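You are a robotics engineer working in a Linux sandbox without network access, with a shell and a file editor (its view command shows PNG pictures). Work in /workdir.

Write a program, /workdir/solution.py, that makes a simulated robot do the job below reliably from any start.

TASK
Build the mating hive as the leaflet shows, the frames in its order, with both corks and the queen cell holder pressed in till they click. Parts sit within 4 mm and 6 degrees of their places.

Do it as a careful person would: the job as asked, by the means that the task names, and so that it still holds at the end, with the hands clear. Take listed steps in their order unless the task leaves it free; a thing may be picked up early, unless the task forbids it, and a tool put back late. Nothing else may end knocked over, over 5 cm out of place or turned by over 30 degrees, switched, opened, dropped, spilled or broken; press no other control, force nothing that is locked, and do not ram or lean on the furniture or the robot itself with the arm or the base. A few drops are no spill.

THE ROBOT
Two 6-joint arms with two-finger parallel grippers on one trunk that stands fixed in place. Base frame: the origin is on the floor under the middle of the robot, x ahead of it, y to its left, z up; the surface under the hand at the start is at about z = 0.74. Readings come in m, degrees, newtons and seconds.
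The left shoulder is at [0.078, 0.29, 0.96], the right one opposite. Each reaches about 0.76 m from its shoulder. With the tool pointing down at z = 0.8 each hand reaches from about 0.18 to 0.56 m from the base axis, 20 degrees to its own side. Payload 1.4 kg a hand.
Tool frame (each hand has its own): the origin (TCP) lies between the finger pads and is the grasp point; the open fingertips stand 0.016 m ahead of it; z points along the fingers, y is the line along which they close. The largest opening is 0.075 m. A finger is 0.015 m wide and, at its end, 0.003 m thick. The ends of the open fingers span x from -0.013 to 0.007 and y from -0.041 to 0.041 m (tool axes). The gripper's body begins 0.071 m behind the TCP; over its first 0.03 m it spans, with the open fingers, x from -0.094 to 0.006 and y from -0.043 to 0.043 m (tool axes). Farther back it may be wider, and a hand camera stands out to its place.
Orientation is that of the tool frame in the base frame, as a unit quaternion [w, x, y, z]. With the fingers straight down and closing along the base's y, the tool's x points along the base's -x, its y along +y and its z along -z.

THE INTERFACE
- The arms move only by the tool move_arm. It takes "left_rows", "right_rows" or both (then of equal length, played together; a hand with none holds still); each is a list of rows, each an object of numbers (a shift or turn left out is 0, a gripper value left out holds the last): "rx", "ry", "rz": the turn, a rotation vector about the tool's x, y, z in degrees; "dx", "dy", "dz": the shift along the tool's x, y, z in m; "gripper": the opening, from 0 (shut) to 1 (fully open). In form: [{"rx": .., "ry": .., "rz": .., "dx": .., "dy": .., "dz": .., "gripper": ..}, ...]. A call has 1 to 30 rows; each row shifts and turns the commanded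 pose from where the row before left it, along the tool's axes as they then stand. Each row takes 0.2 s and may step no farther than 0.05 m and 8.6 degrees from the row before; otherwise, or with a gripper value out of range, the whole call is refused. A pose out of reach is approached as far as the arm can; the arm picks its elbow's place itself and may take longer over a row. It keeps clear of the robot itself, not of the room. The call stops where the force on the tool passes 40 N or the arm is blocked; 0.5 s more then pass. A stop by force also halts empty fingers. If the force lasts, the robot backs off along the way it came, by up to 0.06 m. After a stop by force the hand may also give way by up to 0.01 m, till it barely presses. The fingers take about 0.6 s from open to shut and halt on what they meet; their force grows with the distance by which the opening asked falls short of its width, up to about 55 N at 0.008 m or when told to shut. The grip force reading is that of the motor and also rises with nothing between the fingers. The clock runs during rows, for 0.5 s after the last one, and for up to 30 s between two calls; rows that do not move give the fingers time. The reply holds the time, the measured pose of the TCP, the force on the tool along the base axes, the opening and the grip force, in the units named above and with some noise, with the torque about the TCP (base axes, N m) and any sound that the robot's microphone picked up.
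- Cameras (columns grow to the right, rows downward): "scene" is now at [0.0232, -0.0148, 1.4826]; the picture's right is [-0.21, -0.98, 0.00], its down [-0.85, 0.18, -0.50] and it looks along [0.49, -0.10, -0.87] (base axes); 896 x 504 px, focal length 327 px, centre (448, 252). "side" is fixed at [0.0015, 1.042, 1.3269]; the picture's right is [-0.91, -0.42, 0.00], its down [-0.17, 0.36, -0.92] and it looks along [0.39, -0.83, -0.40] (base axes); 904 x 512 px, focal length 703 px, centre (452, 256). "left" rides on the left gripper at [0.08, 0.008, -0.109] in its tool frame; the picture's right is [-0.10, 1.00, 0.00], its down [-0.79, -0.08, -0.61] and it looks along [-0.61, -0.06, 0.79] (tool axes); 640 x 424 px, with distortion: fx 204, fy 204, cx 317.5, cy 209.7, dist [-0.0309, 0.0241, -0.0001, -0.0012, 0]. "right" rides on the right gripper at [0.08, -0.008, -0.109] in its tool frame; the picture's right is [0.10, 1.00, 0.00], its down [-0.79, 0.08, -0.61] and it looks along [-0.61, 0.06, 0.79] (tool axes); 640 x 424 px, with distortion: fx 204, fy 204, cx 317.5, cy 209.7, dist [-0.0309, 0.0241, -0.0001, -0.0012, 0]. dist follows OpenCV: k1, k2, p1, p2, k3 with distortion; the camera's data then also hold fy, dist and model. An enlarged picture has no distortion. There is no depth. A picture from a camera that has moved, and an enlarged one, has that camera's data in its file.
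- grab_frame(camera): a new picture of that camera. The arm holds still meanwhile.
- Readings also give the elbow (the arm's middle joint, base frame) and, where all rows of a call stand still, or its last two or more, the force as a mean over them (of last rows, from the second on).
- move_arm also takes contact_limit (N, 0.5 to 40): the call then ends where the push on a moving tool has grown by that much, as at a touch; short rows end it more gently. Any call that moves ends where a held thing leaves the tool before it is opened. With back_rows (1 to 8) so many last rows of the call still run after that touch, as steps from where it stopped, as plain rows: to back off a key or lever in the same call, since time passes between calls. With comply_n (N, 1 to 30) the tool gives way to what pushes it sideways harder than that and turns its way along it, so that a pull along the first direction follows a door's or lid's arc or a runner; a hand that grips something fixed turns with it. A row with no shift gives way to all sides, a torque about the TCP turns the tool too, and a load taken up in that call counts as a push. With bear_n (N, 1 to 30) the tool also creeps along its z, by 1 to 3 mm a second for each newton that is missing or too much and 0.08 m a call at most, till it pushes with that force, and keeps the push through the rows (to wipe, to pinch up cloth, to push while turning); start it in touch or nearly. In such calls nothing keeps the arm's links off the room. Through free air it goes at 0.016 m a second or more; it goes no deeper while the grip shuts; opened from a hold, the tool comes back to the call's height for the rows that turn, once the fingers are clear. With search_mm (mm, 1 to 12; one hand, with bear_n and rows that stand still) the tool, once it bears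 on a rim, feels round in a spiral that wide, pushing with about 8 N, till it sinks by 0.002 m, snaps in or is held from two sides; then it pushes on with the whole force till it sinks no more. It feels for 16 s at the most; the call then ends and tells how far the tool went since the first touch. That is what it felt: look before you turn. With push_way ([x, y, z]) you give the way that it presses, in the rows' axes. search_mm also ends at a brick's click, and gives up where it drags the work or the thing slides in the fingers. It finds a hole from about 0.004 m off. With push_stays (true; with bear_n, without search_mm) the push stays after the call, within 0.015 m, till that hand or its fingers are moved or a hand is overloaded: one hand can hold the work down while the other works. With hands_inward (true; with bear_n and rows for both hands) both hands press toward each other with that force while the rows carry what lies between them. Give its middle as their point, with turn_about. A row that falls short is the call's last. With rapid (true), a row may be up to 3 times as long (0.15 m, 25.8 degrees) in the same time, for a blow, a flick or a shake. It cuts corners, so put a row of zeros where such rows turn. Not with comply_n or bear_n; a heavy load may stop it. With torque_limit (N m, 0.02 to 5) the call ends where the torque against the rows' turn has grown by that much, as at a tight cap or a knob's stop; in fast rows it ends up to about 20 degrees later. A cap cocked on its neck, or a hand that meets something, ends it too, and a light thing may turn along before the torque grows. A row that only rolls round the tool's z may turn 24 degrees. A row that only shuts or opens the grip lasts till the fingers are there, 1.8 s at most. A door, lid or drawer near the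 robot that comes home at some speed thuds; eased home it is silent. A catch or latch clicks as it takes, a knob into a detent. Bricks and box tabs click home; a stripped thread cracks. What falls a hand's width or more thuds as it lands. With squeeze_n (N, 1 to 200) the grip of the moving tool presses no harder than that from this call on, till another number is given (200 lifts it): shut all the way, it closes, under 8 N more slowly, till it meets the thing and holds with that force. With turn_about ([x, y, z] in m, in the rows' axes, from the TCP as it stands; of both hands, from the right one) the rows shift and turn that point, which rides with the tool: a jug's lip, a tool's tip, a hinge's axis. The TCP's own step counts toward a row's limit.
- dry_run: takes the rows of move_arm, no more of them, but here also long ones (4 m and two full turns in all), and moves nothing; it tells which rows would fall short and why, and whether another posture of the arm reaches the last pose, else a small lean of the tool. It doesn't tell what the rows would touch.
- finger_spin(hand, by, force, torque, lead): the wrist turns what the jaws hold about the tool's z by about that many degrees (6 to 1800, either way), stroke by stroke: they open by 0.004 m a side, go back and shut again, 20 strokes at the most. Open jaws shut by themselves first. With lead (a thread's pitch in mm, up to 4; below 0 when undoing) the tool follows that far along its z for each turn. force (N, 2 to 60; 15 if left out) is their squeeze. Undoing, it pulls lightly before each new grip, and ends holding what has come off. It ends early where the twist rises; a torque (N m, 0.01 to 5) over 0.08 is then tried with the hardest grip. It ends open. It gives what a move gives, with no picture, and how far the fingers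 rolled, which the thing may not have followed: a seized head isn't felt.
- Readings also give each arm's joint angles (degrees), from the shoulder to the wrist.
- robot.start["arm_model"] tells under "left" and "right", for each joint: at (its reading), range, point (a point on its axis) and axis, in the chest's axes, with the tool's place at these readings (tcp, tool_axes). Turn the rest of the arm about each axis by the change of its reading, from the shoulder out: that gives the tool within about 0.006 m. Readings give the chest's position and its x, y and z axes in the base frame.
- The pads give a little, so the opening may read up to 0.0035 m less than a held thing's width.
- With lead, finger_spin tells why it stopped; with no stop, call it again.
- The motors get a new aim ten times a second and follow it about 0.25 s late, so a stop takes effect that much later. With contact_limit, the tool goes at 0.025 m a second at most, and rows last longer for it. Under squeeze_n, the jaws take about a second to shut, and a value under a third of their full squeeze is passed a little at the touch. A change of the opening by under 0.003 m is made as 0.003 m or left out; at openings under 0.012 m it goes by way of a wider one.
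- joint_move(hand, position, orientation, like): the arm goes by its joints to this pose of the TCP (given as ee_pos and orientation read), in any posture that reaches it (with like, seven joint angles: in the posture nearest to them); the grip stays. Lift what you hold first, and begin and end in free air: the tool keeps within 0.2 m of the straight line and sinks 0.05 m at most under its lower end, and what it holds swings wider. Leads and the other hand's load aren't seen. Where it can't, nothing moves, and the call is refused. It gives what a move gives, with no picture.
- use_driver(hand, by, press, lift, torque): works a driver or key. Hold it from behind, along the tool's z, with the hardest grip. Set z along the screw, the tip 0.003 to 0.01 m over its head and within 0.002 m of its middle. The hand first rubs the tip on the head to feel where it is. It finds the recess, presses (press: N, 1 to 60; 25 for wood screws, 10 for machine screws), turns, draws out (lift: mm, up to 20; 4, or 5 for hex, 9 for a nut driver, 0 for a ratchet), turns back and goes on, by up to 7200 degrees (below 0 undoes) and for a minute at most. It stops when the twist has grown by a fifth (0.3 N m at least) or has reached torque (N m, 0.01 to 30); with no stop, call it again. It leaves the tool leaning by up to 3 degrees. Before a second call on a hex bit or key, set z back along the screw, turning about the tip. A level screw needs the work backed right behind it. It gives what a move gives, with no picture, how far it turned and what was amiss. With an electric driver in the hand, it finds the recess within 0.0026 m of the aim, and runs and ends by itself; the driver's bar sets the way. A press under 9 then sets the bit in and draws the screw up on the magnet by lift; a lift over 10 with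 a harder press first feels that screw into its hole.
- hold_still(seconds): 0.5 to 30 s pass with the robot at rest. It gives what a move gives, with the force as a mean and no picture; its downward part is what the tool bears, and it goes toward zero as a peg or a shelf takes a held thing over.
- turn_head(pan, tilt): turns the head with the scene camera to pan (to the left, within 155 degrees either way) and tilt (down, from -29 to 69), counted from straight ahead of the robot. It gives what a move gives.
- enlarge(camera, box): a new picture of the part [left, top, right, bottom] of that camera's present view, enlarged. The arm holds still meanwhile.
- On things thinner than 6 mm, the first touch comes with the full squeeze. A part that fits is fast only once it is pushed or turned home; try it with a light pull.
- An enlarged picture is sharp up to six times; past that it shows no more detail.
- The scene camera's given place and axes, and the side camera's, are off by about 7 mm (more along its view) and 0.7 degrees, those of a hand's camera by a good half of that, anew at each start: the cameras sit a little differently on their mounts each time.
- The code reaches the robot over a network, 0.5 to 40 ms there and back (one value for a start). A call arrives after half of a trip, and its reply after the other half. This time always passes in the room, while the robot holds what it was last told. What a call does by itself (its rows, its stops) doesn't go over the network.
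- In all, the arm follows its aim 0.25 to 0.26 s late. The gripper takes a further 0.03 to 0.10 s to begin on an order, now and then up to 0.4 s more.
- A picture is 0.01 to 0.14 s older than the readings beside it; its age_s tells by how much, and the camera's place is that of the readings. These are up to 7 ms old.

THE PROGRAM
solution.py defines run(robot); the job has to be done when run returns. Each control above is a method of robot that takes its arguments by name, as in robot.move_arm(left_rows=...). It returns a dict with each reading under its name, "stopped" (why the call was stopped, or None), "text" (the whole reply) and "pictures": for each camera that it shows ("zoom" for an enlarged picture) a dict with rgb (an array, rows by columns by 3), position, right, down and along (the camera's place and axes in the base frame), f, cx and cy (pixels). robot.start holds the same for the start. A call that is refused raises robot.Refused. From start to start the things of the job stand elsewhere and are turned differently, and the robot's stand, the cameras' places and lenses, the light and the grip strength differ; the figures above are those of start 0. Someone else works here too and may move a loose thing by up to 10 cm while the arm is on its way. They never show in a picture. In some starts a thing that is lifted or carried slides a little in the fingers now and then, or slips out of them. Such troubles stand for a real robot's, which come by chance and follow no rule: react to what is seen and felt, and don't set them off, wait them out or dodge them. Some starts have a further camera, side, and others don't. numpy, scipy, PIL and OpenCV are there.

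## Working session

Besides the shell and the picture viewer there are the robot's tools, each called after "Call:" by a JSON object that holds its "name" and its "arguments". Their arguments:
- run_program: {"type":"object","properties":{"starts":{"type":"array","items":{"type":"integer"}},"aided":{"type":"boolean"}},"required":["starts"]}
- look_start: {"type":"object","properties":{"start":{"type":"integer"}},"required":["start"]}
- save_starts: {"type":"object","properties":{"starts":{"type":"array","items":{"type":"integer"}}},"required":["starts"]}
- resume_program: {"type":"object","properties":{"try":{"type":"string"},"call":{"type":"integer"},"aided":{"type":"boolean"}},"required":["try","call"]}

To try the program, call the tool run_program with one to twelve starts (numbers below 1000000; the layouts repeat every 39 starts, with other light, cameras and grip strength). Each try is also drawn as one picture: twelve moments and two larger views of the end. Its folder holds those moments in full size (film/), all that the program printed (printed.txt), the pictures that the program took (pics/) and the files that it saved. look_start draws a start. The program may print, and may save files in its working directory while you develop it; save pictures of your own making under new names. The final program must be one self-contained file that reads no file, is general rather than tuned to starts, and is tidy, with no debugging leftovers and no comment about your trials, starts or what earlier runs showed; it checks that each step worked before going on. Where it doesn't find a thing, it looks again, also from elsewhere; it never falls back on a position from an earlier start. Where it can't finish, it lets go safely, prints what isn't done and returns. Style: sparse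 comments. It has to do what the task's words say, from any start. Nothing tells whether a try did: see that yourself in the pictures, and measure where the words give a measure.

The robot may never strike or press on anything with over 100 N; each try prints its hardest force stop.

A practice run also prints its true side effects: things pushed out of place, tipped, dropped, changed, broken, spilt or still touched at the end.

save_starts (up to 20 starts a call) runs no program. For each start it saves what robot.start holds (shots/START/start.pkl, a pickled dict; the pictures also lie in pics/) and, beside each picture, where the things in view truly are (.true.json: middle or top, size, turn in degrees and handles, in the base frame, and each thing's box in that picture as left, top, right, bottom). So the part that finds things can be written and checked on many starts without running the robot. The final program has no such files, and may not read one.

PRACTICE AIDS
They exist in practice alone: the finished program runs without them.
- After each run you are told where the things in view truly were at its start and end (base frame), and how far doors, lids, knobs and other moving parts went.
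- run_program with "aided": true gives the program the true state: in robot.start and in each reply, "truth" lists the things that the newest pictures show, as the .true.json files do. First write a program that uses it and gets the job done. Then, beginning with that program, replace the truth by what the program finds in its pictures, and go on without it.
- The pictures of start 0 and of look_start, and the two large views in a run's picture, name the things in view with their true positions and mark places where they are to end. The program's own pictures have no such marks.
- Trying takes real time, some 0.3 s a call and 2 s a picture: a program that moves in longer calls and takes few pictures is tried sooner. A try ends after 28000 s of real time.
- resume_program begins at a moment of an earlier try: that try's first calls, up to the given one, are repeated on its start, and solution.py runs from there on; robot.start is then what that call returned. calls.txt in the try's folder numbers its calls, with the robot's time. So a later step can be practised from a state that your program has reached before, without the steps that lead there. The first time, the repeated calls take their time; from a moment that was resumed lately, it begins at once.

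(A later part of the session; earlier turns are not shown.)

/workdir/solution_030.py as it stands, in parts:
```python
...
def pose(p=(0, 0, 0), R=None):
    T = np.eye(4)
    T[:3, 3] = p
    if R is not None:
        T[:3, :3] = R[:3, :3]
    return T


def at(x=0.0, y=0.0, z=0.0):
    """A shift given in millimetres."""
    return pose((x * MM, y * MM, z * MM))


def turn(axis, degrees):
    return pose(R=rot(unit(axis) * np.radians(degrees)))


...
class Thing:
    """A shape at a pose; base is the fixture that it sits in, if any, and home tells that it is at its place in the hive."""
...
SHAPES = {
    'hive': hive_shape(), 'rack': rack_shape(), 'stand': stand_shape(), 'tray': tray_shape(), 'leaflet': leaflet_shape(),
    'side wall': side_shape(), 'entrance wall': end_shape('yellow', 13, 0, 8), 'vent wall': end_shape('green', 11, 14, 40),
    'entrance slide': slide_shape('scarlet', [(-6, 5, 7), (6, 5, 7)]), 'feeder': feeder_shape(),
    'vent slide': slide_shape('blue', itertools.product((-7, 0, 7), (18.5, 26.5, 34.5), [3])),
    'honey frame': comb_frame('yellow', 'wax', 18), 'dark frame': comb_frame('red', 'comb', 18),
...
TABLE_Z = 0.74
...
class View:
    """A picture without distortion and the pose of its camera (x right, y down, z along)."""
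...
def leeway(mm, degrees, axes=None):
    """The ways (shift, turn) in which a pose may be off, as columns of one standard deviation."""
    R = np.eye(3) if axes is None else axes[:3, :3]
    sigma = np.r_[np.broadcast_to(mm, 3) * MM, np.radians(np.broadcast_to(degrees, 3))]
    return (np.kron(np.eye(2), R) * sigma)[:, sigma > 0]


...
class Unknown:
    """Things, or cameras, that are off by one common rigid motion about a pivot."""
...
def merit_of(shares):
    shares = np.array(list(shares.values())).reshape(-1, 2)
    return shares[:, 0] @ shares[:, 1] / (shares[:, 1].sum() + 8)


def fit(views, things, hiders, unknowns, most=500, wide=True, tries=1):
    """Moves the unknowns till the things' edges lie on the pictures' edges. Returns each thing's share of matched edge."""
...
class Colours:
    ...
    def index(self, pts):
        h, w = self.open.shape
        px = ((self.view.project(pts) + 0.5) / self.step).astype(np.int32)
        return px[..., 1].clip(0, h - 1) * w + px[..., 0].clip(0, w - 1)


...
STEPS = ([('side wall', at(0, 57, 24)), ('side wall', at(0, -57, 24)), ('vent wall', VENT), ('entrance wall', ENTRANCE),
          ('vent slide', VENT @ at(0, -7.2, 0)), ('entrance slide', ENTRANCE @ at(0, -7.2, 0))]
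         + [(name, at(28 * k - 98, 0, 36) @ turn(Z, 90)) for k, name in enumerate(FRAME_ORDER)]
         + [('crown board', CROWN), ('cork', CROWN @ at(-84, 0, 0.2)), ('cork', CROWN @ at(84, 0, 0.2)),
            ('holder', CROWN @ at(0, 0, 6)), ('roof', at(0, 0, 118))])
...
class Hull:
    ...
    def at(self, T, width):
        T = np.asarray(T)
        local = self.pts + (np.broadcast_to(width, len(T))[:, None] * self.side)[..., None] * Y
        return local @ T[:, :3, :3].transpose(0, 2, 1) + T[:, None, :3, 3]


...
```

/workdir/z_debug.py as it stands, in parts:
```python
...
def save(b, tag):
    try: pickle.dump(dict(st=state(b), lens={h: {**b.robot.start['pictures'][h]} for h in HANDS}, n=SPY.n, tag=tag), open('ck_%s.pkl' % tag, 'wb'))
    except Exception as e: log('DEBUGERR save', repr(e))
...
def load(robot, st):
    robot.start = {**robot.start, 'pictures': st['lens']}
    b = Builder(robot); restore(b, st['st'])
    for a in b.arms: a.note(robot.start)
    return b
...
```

View /tmp/m.jpg

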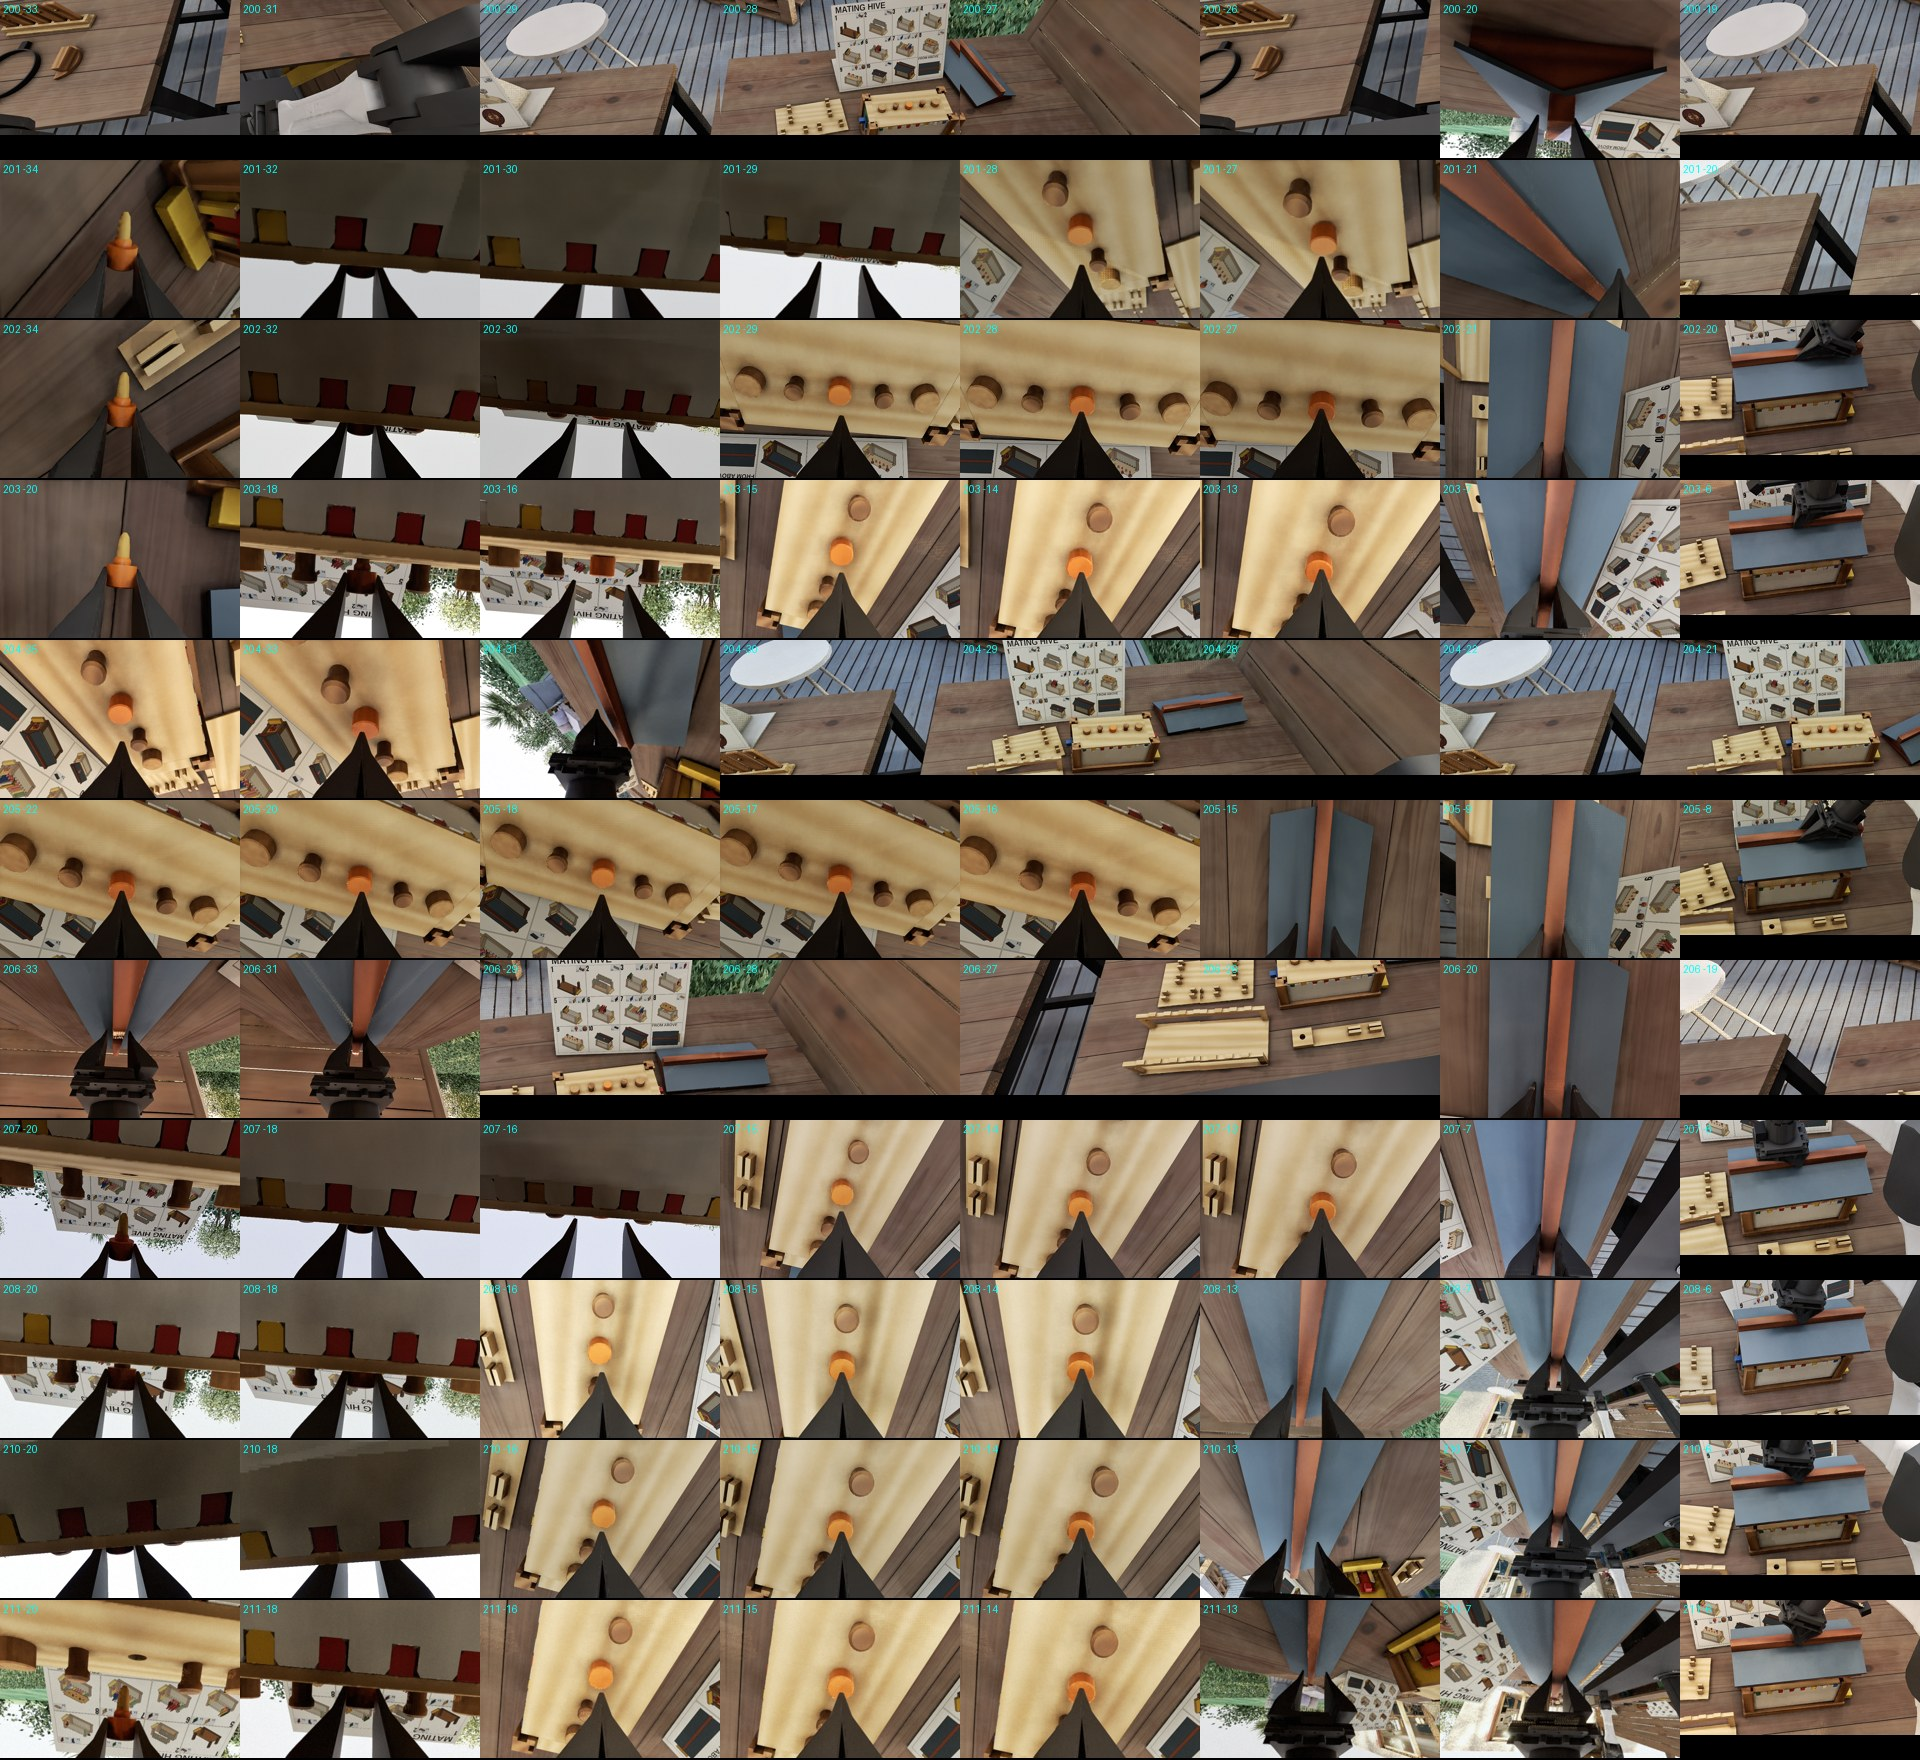

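```bash
cd /workdir && python3 - <<'E'
import glob,json
import numpy as np
from PIL import Image,ImageDraw
r='runs/030_start205'
calls=[l.split() for l in open(r+'/calls.txt')]
en=[c for c in calls if c[3]=='enlarge']
pics=sorted(glob.glob(r+'/pics/*_zoom.png'),key=lambda p:int(p.split('/')[-1].split('_')[0]))
sel=list(zip(en,pics))[-66:-12]
W,H,C=240,160,8
im=Image.new('RGB',(W*C,H*((len(sel)+C-1)//C)))
for k,(c,p) in enumerate(sel):
    a=Image.open(p).convert('RGB');a.thumbnail((W,H));ImageDraw.Draw(a).text((3,3),'%s %ss'%(c[0],c[1]),fill='cyan');im.paste(a,(k%C*W,k//C*H))
im.save('/tmp/m.jpg',quality=88)
print(' '.join('%s:%s:%s'%(c[0],c[1],c[3][:3]) for c in calls if int(c[0])>=int(sel[0][0][0])))
E
grep -h -E "BEAR|TEXT" runs/025_start4[89]/log.txt runs/025_start52/log.txt | cut -c1-220; grep -c BEAR runs/02[45]*/log.txt | tr '\n' ' '; ls runs | tail -20
```

```text
801:1865.6:enl 802:1871.9:mov 803:1871.9:enl 804:1874.0:mov 805:1875.3:mov 806:1877.1:mov 807:1877.1:enl 808:1883.0:mov 809:1884.2:mov 810:1884.2:enl 811:1889.6:mov 812:1889.7:enl 813:1894.8:mov 814:1897.7:mov 815:1899.2:mov 816:1899.2:enl 817:1901.2:joi 818:1902.3:mov 819:1903.2:mov 820:1903.2:enl 821:1908.4:mov 822:1908.4:enl 823:1913.7:mov 824:1916.6:mov 825:1918.3:mov 826:1918.3:enl 827:1920.4:joi 828:1921.5:mov 829:1922.4:mov 830:1922.4:enl 831:1927.6:mov 832:1927.6:enl 833:1932.8:mov 834:1935.7:mov 835:1937.4:mov 836:1937.4:enl 837:1939.4:joi 838:1940.5:mov 839:1941.4:mov 840:1941.5:enl 841:1946.9:mov 842:1946.9:enl 843:1952.1:mov 844:1955.0:mov 845:1956.5:mov 846:1956.5:enl 847:1958.6:joi 848:1959.9:mov 849:1960.8:mov 850:1960.8:enl 851:1966.1:mov 852:1966.1:enl 853:1971.2:mov 854:1974.1:mov 855:1975.8:mov 856:1975.9:enl 857:1977.9:joi 858:1979.0:mov 859:1979.9:mov 860:1979.9:enl 861:1985.2:mov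 862:1985.2:enl 863:1990.3:mov 864:1993.2:mov 865:1994.9:mov 866:1994.9:enl 867:1997.0:joi 868:1998.1:mov 869:1999.0:mov 870:1999.0:enl 871:2004.1:mov 872:2004.1:enl 873:2009.3:mov 874:2012.2:mov 875:2013.7:mov 876:2013.7:enl 877:2015.9:joi 878:2017.0:mov 879:2018.0:mov 880:2018.0:enl 881:2023.2:mov 882:2023.2:enl 883:2028.3:mov 884:2031.2:mov 885:2032.8:mov 886:2032.8:enl 887:2034.9:joi 888:2036.0:mov 889:2036.9:mov 890:2036.9:enl 891:2042.0:mov 892:2042.0:enl 893:2047.2:mov 894:2050.1:mov 895:2051.6:mov 896:2051.6:enl 897:2053.8:joi 898:2055.0:mov 899:2055.9:mov 900:2055.9:enl 901:2061.1:mov 902:2061.1:enl 903:2066.3:mov 904:2069.3:mov 905:2070.8:mov 906:2070.8:enl 907:2072.9:joi 908:2074.2:mov 909:2075.1:mov 910:2075.1:enl 911:2080.5:mov 912:2080.5:enl 913:2085.8:mov 914:2088.7:mov 915:2090.2:mov 916:2090.2:enl 917:2092.5:mov 918:2093.8:mov 919:2094.6:joi 920:2099.9:mov 921:2105.0:mov 922:2106.0:tur 923:2106.0:enl 924:2106.0:enl 925:2106.1:enl 926:2106.1:enl 927:2106.1:enl 928:2106.1:enl 929:2113.3:mov 930:2118.4:mov 931:2119.3:mov 932:2119.3:enl 933:2124.6:mov 934:2124.6:enl 935:2129.8:mov 936:2132.7:mov 937:2134.4:mov 938:2134.5:enl 939:2136.5:joi 940:2137.7:mov 941:2138.6:mov 942:2138.6:enl 943:2143.7:mov 944:2143.7:enl 945:2148.9:mov 946:2151.8:mov 947:2153.3:mov 948:2153.3:enl 949:2155.5:joi 950:2156.8:mov 951:2157.7:mov 952:2157.7:enl 953:2163.1:mov 954:2163.1:enl 955:2168.3:mov 956:2171.3:mov 957:2172.8:mov 958:2172.8:enl 959:2175.5:mov 960:2176.4:joi 961:2182.9:mov 962:2182.9:enl 963:2187.2:mov 964:2187.2:enl 965:2188.9:mov 966:2188.9:enl 967:2189.9:mov 968:2189.9:enl 969:2192.2:mov 970:2193.7:mov 971:2193.7:enl 972:2200.5:mov 973:2206.7:mov 974:2212.6:mov 975:2212.6:enl 976:2218.6:mov 977:2218.6:enl 978:2220.2:enl 979:2222.2:mov 980:2226.3:mov 981:2226.3:enl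 982:2227.6:enl 983:2232.0:mov 984:2232.0:enl 985:2233.3:enl 986:2239.3:mov 987:2239.3:enl 988:2240.5:enl 989:2243.0:mov 990:2243.9:mov 991:2245.1:mov 992:2246.8:mov 993:2246.8:enl 994:2253.8:mov 995:2259.7:mov
 753 BEAR {'bear_n': 30, 'push_way': [0.34724635154566547, -0.0016541133198607009, 0.9377724858660277]} ["right joints allow a turn about the tool's z of: [100.0, -140.0]", 'heard: snap']
 811 BEAR {'bear_n': 30, 'push_way': [-0.1708957695475992, 0.005062645738266987, 0.9852761062610128]} ["right joints allow a turn about the tool's z of: [20.0, -220.0]", 'heard: snap']
 849 BEAR {'bear_n': 30, 'push_way': [0.34324541376473083, 0.011055705723008777, 0.9391806840541627]} ["right joints allow a turn about the tool's z of: [190.0, -50.0]"]
 859 BEAR {'bear_n': 30, 'push_way': [-0.18413828740772403, 0.013584885708982364, 0.9828064621230491]} ["right joints allow a turn about the tool's z of: [60.0, -10.0]", 'heard: snap']
 729 BEAR {'bear_n': 30, 'push_way': [0.33419370927567027, 0.004242291874752724, 0.9424948634556148]} ["right joints allow a turn about the tool's z of: [110.0, -130.0]"]
 739 BEAR {'bear_n': 30, 'push_way': [0.33798380432760994, -0.0015634238274427198, 0.941150627539594]} ["right joints allow a turn about the tool's z of: [110.0, -130.0]"]
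 749 BEAR {'bear_n': 30, 'push_way': [0.3344399331568908, -0.004695492122952977, 0.9424053710923647]} ["right joints allow a turn about the tool's z of: [110.0, -130.0]", 'heard: snap']
 786 BEAR {'bear_n': 30, 'push_way': [-0.17739570793760018, -0.00020679098789744277, 0.9841395836174892]} ["right joints allow a turn about the tool's z of: [230.0, -10.0]", 'heard: snap']
 822 BEAR {'bear_n': 30, 'push_way': [0.3464850955478725, -0.011381121953285833, 0.9379864330715375]} ["right joints allow a turn about the tool's z of: [70.0, -170.0]", 'heard: snap']
 653 BEAR {'bear_n': 30, 'push_way': [-9.770663179602254e-05, 0.003134327634972363, 0.999995083209758]} ["right joints allow a turn about the tool's z of: [10.0, -230.0]", 'heard: snap']
 684 BEAR {'bear_n': 30, 'push_way': [0.0012385355022718442, -0.0002732228506634236, 0.9999991956892184]} ["right joints allow a turn about the tool's z of: [40.0, -200.0]", 'heard: snap']
 721 BEAR {'bear_n': 30, 'push_way': [0.004450153318872305, -0.0067968311069597775, 0.9999669990666402]} ["right joints allow a turn about the tool's z of: [20.0, -210.0]", 'heard: snap']
runs/024_start115/log.txt:3 runs/024_start142/log.txt:3 runs/024_start39/log.txt:3 runs/024_start43/log.txt:3 runs/024_start44/log.txt:4 runs/024_start45/log.txt:3 runs/024_start46/log.txt:3 runs/024_start47/log.txt:3 runs/024_start51/log.txt:3 runs/024_start56/log.txt:3 runs/024_start89/log.txt:5 runs/024_start96/log.txt:4 runs/025_start48/log.txt:4 runs/025_start49/log.txt:5 runs/025_start52/log.txt:3 runs/025_start53/log.txt:3 runs/025_start54/log.txt:3 runs/025_start60/log.txt:0 runs/025_start61/log.txt:3 runs/025_start62/log.txt:3 runs/025_start65/log.txt:0 runs/025_start66/log.txt:3 runs/025_start67/log.txt:1 runs/025_start68/log.txt:3 025_start65
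025_start66
025_start67
025_start68
026_start65
027_start89
028_start43
029_start54
030_start200
030_start201
030_start202
030_start203
030_start204
030_start205
030_start206
030_start207
030_start208
030_start209
030_start210
030_start211
```

View /tmp/m.jpg

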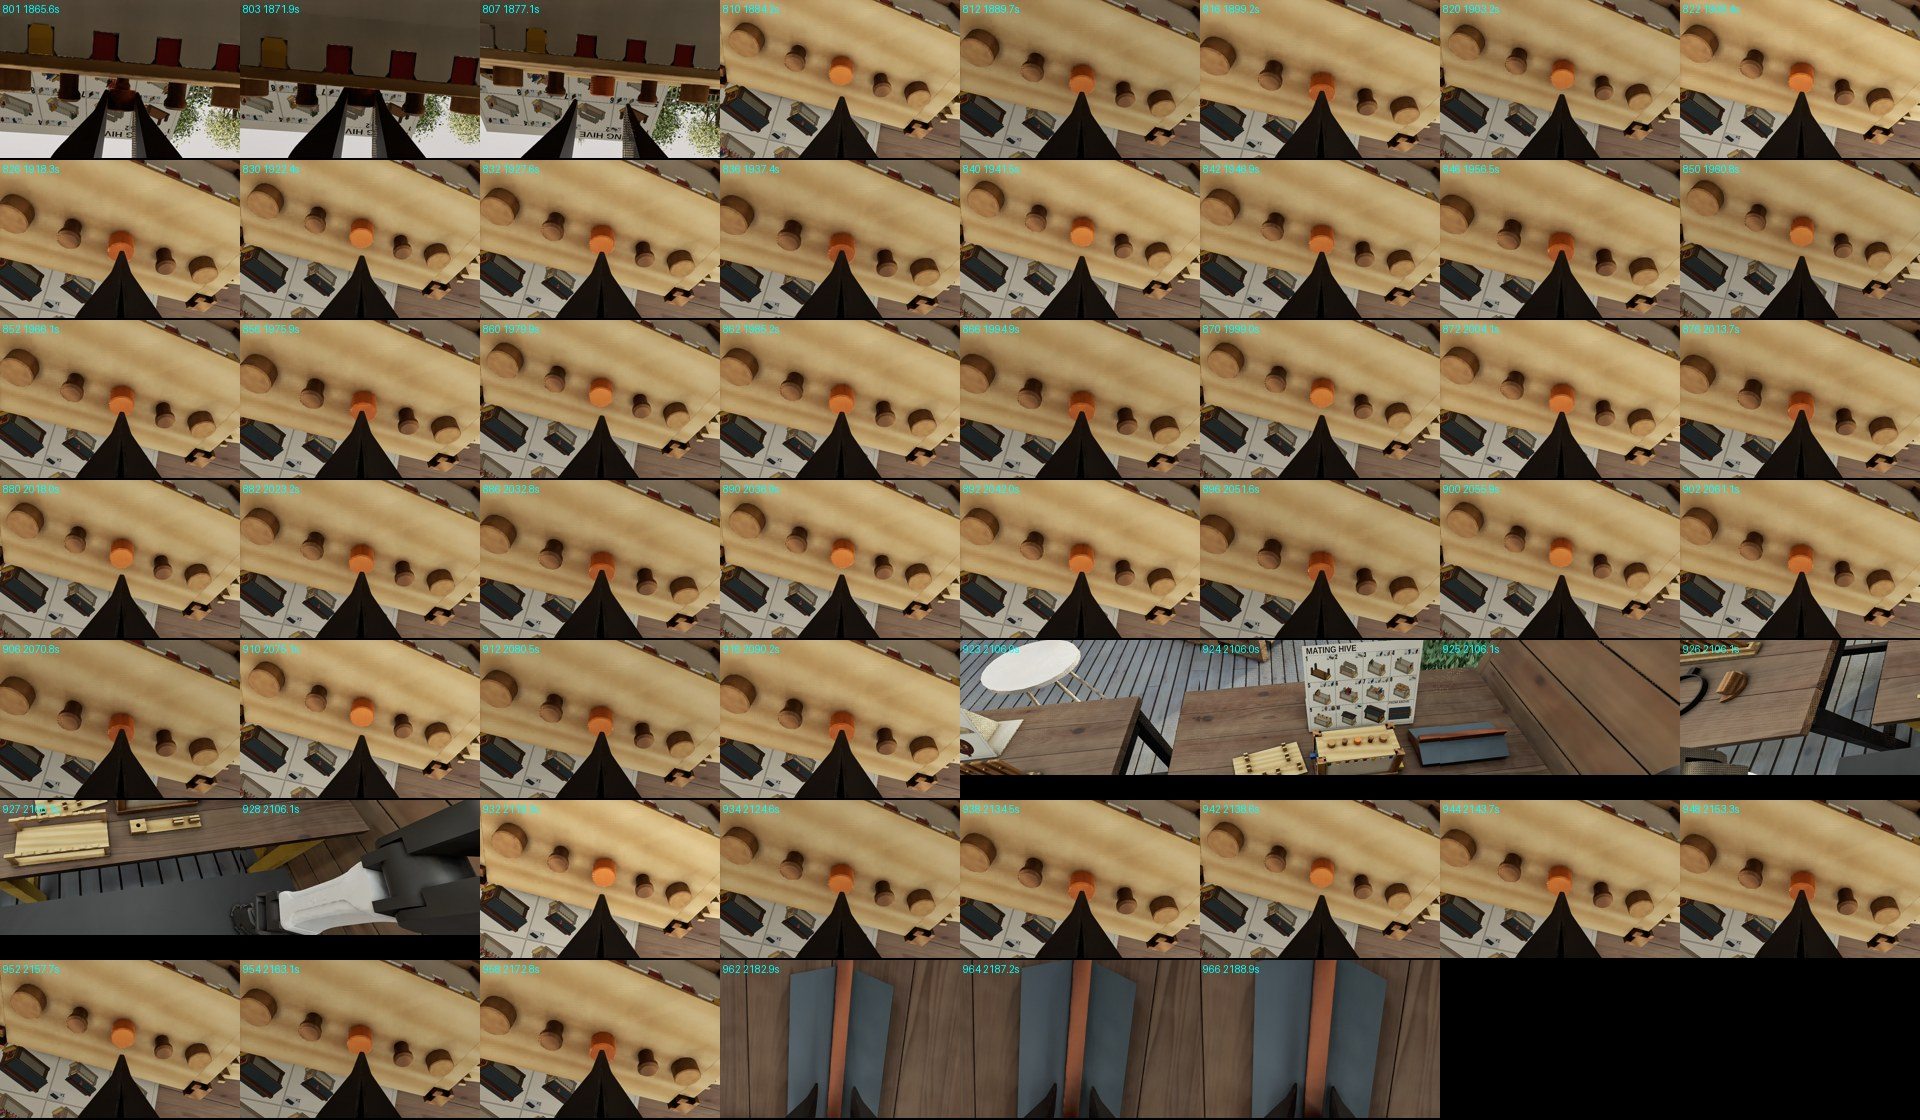

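```bash
cd /workdir && cat > solution.py <<'E'
import numpy as np
from scipy.spatial.transform import Rotation
def run(robot):
    r=robot.start
    hand=min(('left','right'),key=lambda h:r[h+'_gripper_width'])
    def show(tag,r):
        t=r['text']
        print(tag,r['clock'],np.round(r[hand+'_ee_pos'],4),r[hand+'_contact_force'],r['stopped'],[l[:200] for l in t.split('\n') if not l.startswith(('left_','right_','chest','head','clock'))])
        return 'snap' in t or 'click' in t
    if show('start '+hand,r): return
    R=Rotation.from_quat(np.roll(r[hand+'_orientation'],-1)).as_matrix()
    down=-R[2]
    print('down',down)
    r=robot.move_arm(**{hand+'_rows':[{'dx':0.0}]*28},bear_n=30,push_way=down.tolist())
    if show('long bear',r): return
    for k in range(14):
        r=robot.move_arm(**{hand+'_rows':[dict(zip(('dx','dy','dz'),(down*0.003).tolist())),{'dx':0.0},{'dx':0.0}]})
        if show('step %d'%k,r) or r['stopped']: break
    robot.grab_frame(camera=hand)
E
```

```text
(no output)
```

Call:
{"name": "resume_program", "arguments": {"try": "030_start205", "call": 956}}

```text
start 205: the program ran to its end; ended at 2171 s after 0 calls; force stops 0; side effects: hive cell is still touched; picture: runs/031_start205/film.png
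truly, at the start (base frame, m): side wall middle [0.543, 0.112, 0.794], turned -79.0 degrees; side wall middle [0.59, 0.122, 0.794], turned -79.0 degrees; entrance wall middle [0.503, 0.041, 0.794], turned -79.0 degrees; entrance slide middle [0.407, -0.37, 0.744], turned 2.0 degrees; vent wall middle [0.478, 0.162, 0.794], turned -79.0 degrees; vent slide middle [0.408, -0.188, 0.747], turned 136.0 degrees; frame feeder middle [0.527, 0.286, 0.78], turned 84.0 degrees; honey frame middle [0.361, 0.192, 0.792], turned -91.0 degrees; dark comb frame middle [0.358, 0.012, 0.792], turned -91.0 degrees; dark comb frame middle [0.362, 0.264, 0.792], turned -91.0 degrees; dark comb frame middle [0.36, 0.12, 0.792], turned -91.0 degrees; honey frame middle [0.358, 0.048, 0.792], turned -91.0 degrees; wax sheet frame middle [0.362, 0.228, 0.792], turned -91.0 degrees; dummy board middle [0.36, 0.156, 0.792], turned -91.0 degrees; crown board middle [0.357, -0.577, 0.753], turned -92.0 degrees; hive roof middle [0.538, -0.575, 0.776], turned -90.0 degrees
truly, at the end (base frame, m): side wall middle [0.563, -0.188, 0.81], turned -90.0 degrees; side wall middle [0.449, -0.187, 0.81], turned -90.0 degrees; entrance wall middle [0.507, -0.317, 0.81], turned 0.0 degrees; entrance slide middle [0.507, -0.33, 0.794], turned 0.0 degrees; vent wall middle [0.506, -0.06, 0.81], turned 180.0 degrees; vent slide middle [0.505, -0.047, 0.794], turned 180.0 degrees; frame feeder middle [0.505, -0.09, 0.816], turned 90.0 degrees; honey frame middle [0.505, -0.23, 0.816], turned -91.0 degrees; dark comb frame middle [0.507, -0.145, 0.816], turned -90.0 degrees; dark comb frame middle [0.508, -0.202, 0.816], turned 90.0 degrees; dark comb frame middle [0.507, -0.173, 0.816], turned -90.0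 degrees; honey frame middle [0.507, -0.117, 0.816], turned -90.0 degrees; wax sheet frame middle [0.505, -0.258, 0.816], turned -90.0 degrees; dummy board middle [0.506, -0.286, 0.816], turned -91.0 degrees; crown board middle [0.507, -0.19, 0.869], turned -90.0 degrees; hive roof middle [0.538, -0.575, 0.776], turned -90.0 degrees
start right 2171.3 [ 0.5004 -0.1937  0.8852] [-0.5, -0.2, 29.3] None ["right joints allow a turn about the tool's z of: [120.0, -120.0]", 'heard: snap']
```

```bash
cd /workdir && cp solution_030.py solution.py && cmp solution.py runs/030_start200/solution.py && echo same-as-tested && python3 - <<'E'
import glob
for r in sorted(glob.glob('runs/030_start*')):
    c=[l.split() for l in open(r+'/calls.txt')]
    t=[float(x[1]) for x in c];k=[x[3][:3] for x in c]
    d=[0]+[b-a for a,b in zip(t,t[1:])]
    # press: look, glide, look, glide, bear (about 2.9 s), glide, look
    P=[i for i in range(5,len(c)-2) if k[i-4:i+3]==['enl','mov','enl','mov','mov','mov','enl'] and 2.75<d[i]<3.25 and d[i-1]>3.5 and d[i-3]>3.5 and d[i+1]<2.6]
    print(r[-3:],'presses at',[int(c[i][0]) for i in P],'| overviews at',[int(t[i]) for i in range(len(c)) if k[i]=='tur'])
E
```

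```text
same-as-tested
200 presses at [624, 658, 714] | overviews at [22, 1629, 1673, 1710, 1768]
201 presses at [838, 869, 909, 919] | overviews at [21, 245, 318, 2234]
202 presses at [730, 762, 795] | overviews at [22, 1077, 1246]
203 presses at [734, 769, 802] | overviews at [23]
204 presses at [707, 739, 774] | overviews at [21, 144, 1819, 1867]
205 presses at [747, 778, 814, 824, 834, 844, 854, 864, 874, 884, 894, 904, 914, 936, 946, 956] | overviews at [19, 238, 302, 2106]
206 presses at [684, 718, 759] | overviews at [23, 149, 1863, 1917]
207 presses at [714, 746, 785] | overviews at [21, 319, 379]
208 presses at [622, 654, 708] | overviews at [22]
209 presses at [] | overviews at [23, 623, 815]
210 presses at [689, 727, 792] | overviews at [23, 1804]
211 presses at [695, 728, 783] | overviews at [22]
```

```bash
cd /workdir && cat > t_h.py <<'E'
import glob,json,sys
exec(open('solution_030.py').read())
from PIL import Image
def loadpic(p):
    j=json.load(open(p[:-4]+'.json'));j['rgb']=np.array(Image.open(p).convert('RGB'));return j
for run,(x,y,yaw),ns in (('201',(0.560,-0.192,-92),(905,907,911,915,917,921)),('205',(0.507,-0.190,-90),(942,944,948,952,954,958))):
    r='runs/030_start'+run
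    calls=[int(l.split()[0]) for l in open(r+'/calls.txt') if 'enlarge' in l]
    pics=sorted(glob.glob(r+'/pics/*_zoom.png'),key=lambda p:int(p.split('/')[-1].split('_')[0]))
    H=pose((x,y,TABLE_Z),turn(Z,yaw))
    for n in ns:
        v=View(loadpic(pics[calls.index(n)]))
        best=None
        rng=np.random.default_rng(0)
        for k in range(14):
            v.T=v.told@at(*rng.normal(0,4*(k>0),3))@turn(X,rng.normal(0,2.5*(k>0)))@turn(Y,rng.normal(0,2.5*(k>0)))
            ts=[Thing(m,SHAPES[m],H@T) for m,T in STEPS if m in('crown board','cork','holder')]+[Thing('hive',SHAPES['hive'],H)]
            h=ts[3];T0=h.T
            fit([v],ts,[],[Unknown([v],v.T[:3,3],leeway(6,3))],400,tries=2)
            s=fit([v],ts,[],[Unknown([v],v.T[:3,3],leeway(2,1)),Unknown([h],h.centre,leeway((0.2,0.2,3),0.2))],700,False)
            if best is None or merit_of(s)>best[0]: best=merit_of(s),(h.T-T0)[2,3]*1e3,s[h][0]
        print(run,n,'fit %.2f holder above seat %.1f mm (share %.2f)'%best,flush=True)
E
timeout 400 python3 t_h.py
```

```text
201 905 fit 0.59 holder above seat 1.7 mm (share 0.75)
201 907 fit 0.58 holder above seat 1.5 mm (share 0.73)
201 911 fit 0.55 holder above seat 1.1 mm (share 0.78)
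201 915 fit 0.58 holder above seat 1.6 mm (share 0.71)
201 917 fit 0.55 holder above seat 1.5 mm (share 0.68)
201 921 fit 0.57 holder above seat -0.1 mm (share 0.82)
205 942 fit 0.73 holder above seat 1.6 mm (share 0.79)
205 944 fit 0.70 holder above seat 1.4 mm (share 0.80)
205 948 fit 0.71 holder above seat 1.0 mm (share 0.78)
205 952 fit 0.72 holder above seat 1.5 mm (share 0.85)
205 954 fit 0.72 holder above seat 1.2 mm (share 0.83)
205 958 fit 0.70 holder above seat -0.4 mm (share 0.82)
```

```bash
cd /workdir && python3 - <<'E'
import glob,json
from PIL import Image,ImageDraw
ev=[('202',1077),('202',1246),('210',1804),('201',245),('201',318),('201',2234),('204',144),('205',238),('205',302),('206',149),('207',319),('207',379)]
W,H,C=240,160,8
im=Image.new('RGB',(W*C,H*len(ev)))
for i,(run,t) in enumerate(ev):
    r='runs/030_start'+run
    en=[l.split() for l in open(r+'/calls.txt') if 'enlarge' in l]
    pics=sorted(glob.glob(r+'/pics/*_zoom.png'),key=lambda p:int(p.split('/')[-1].split('_')[0]))
    k0=next(k for k,c in enumerate(en) if float(c[1])>=t)
    for j,k in enumerate([k0-6,k0-5,k0-4,k0-3,k0-2,k0-1,k0+1,k0+6]):
        a=Image.open(pics[k]).convert('RGB');a.thumbnail((W,H));ImageDraw.Draw(a).text((3,3),'%s %s %ss'%(run,en[k][0],en[k][1]),fill='cyan');im.paste(a,(j*W,i*H))
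im.save('/tmp/m.jpg',quality=88)
E
```

```text
(no output)
```

View /tmp/m.jpg

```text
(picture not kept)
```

```bash
cd /workdir && cmp solution.py runs/030_start211/solution.py && python3 -c "import solution; print(callable(solution.run))"
```

```text
True
```

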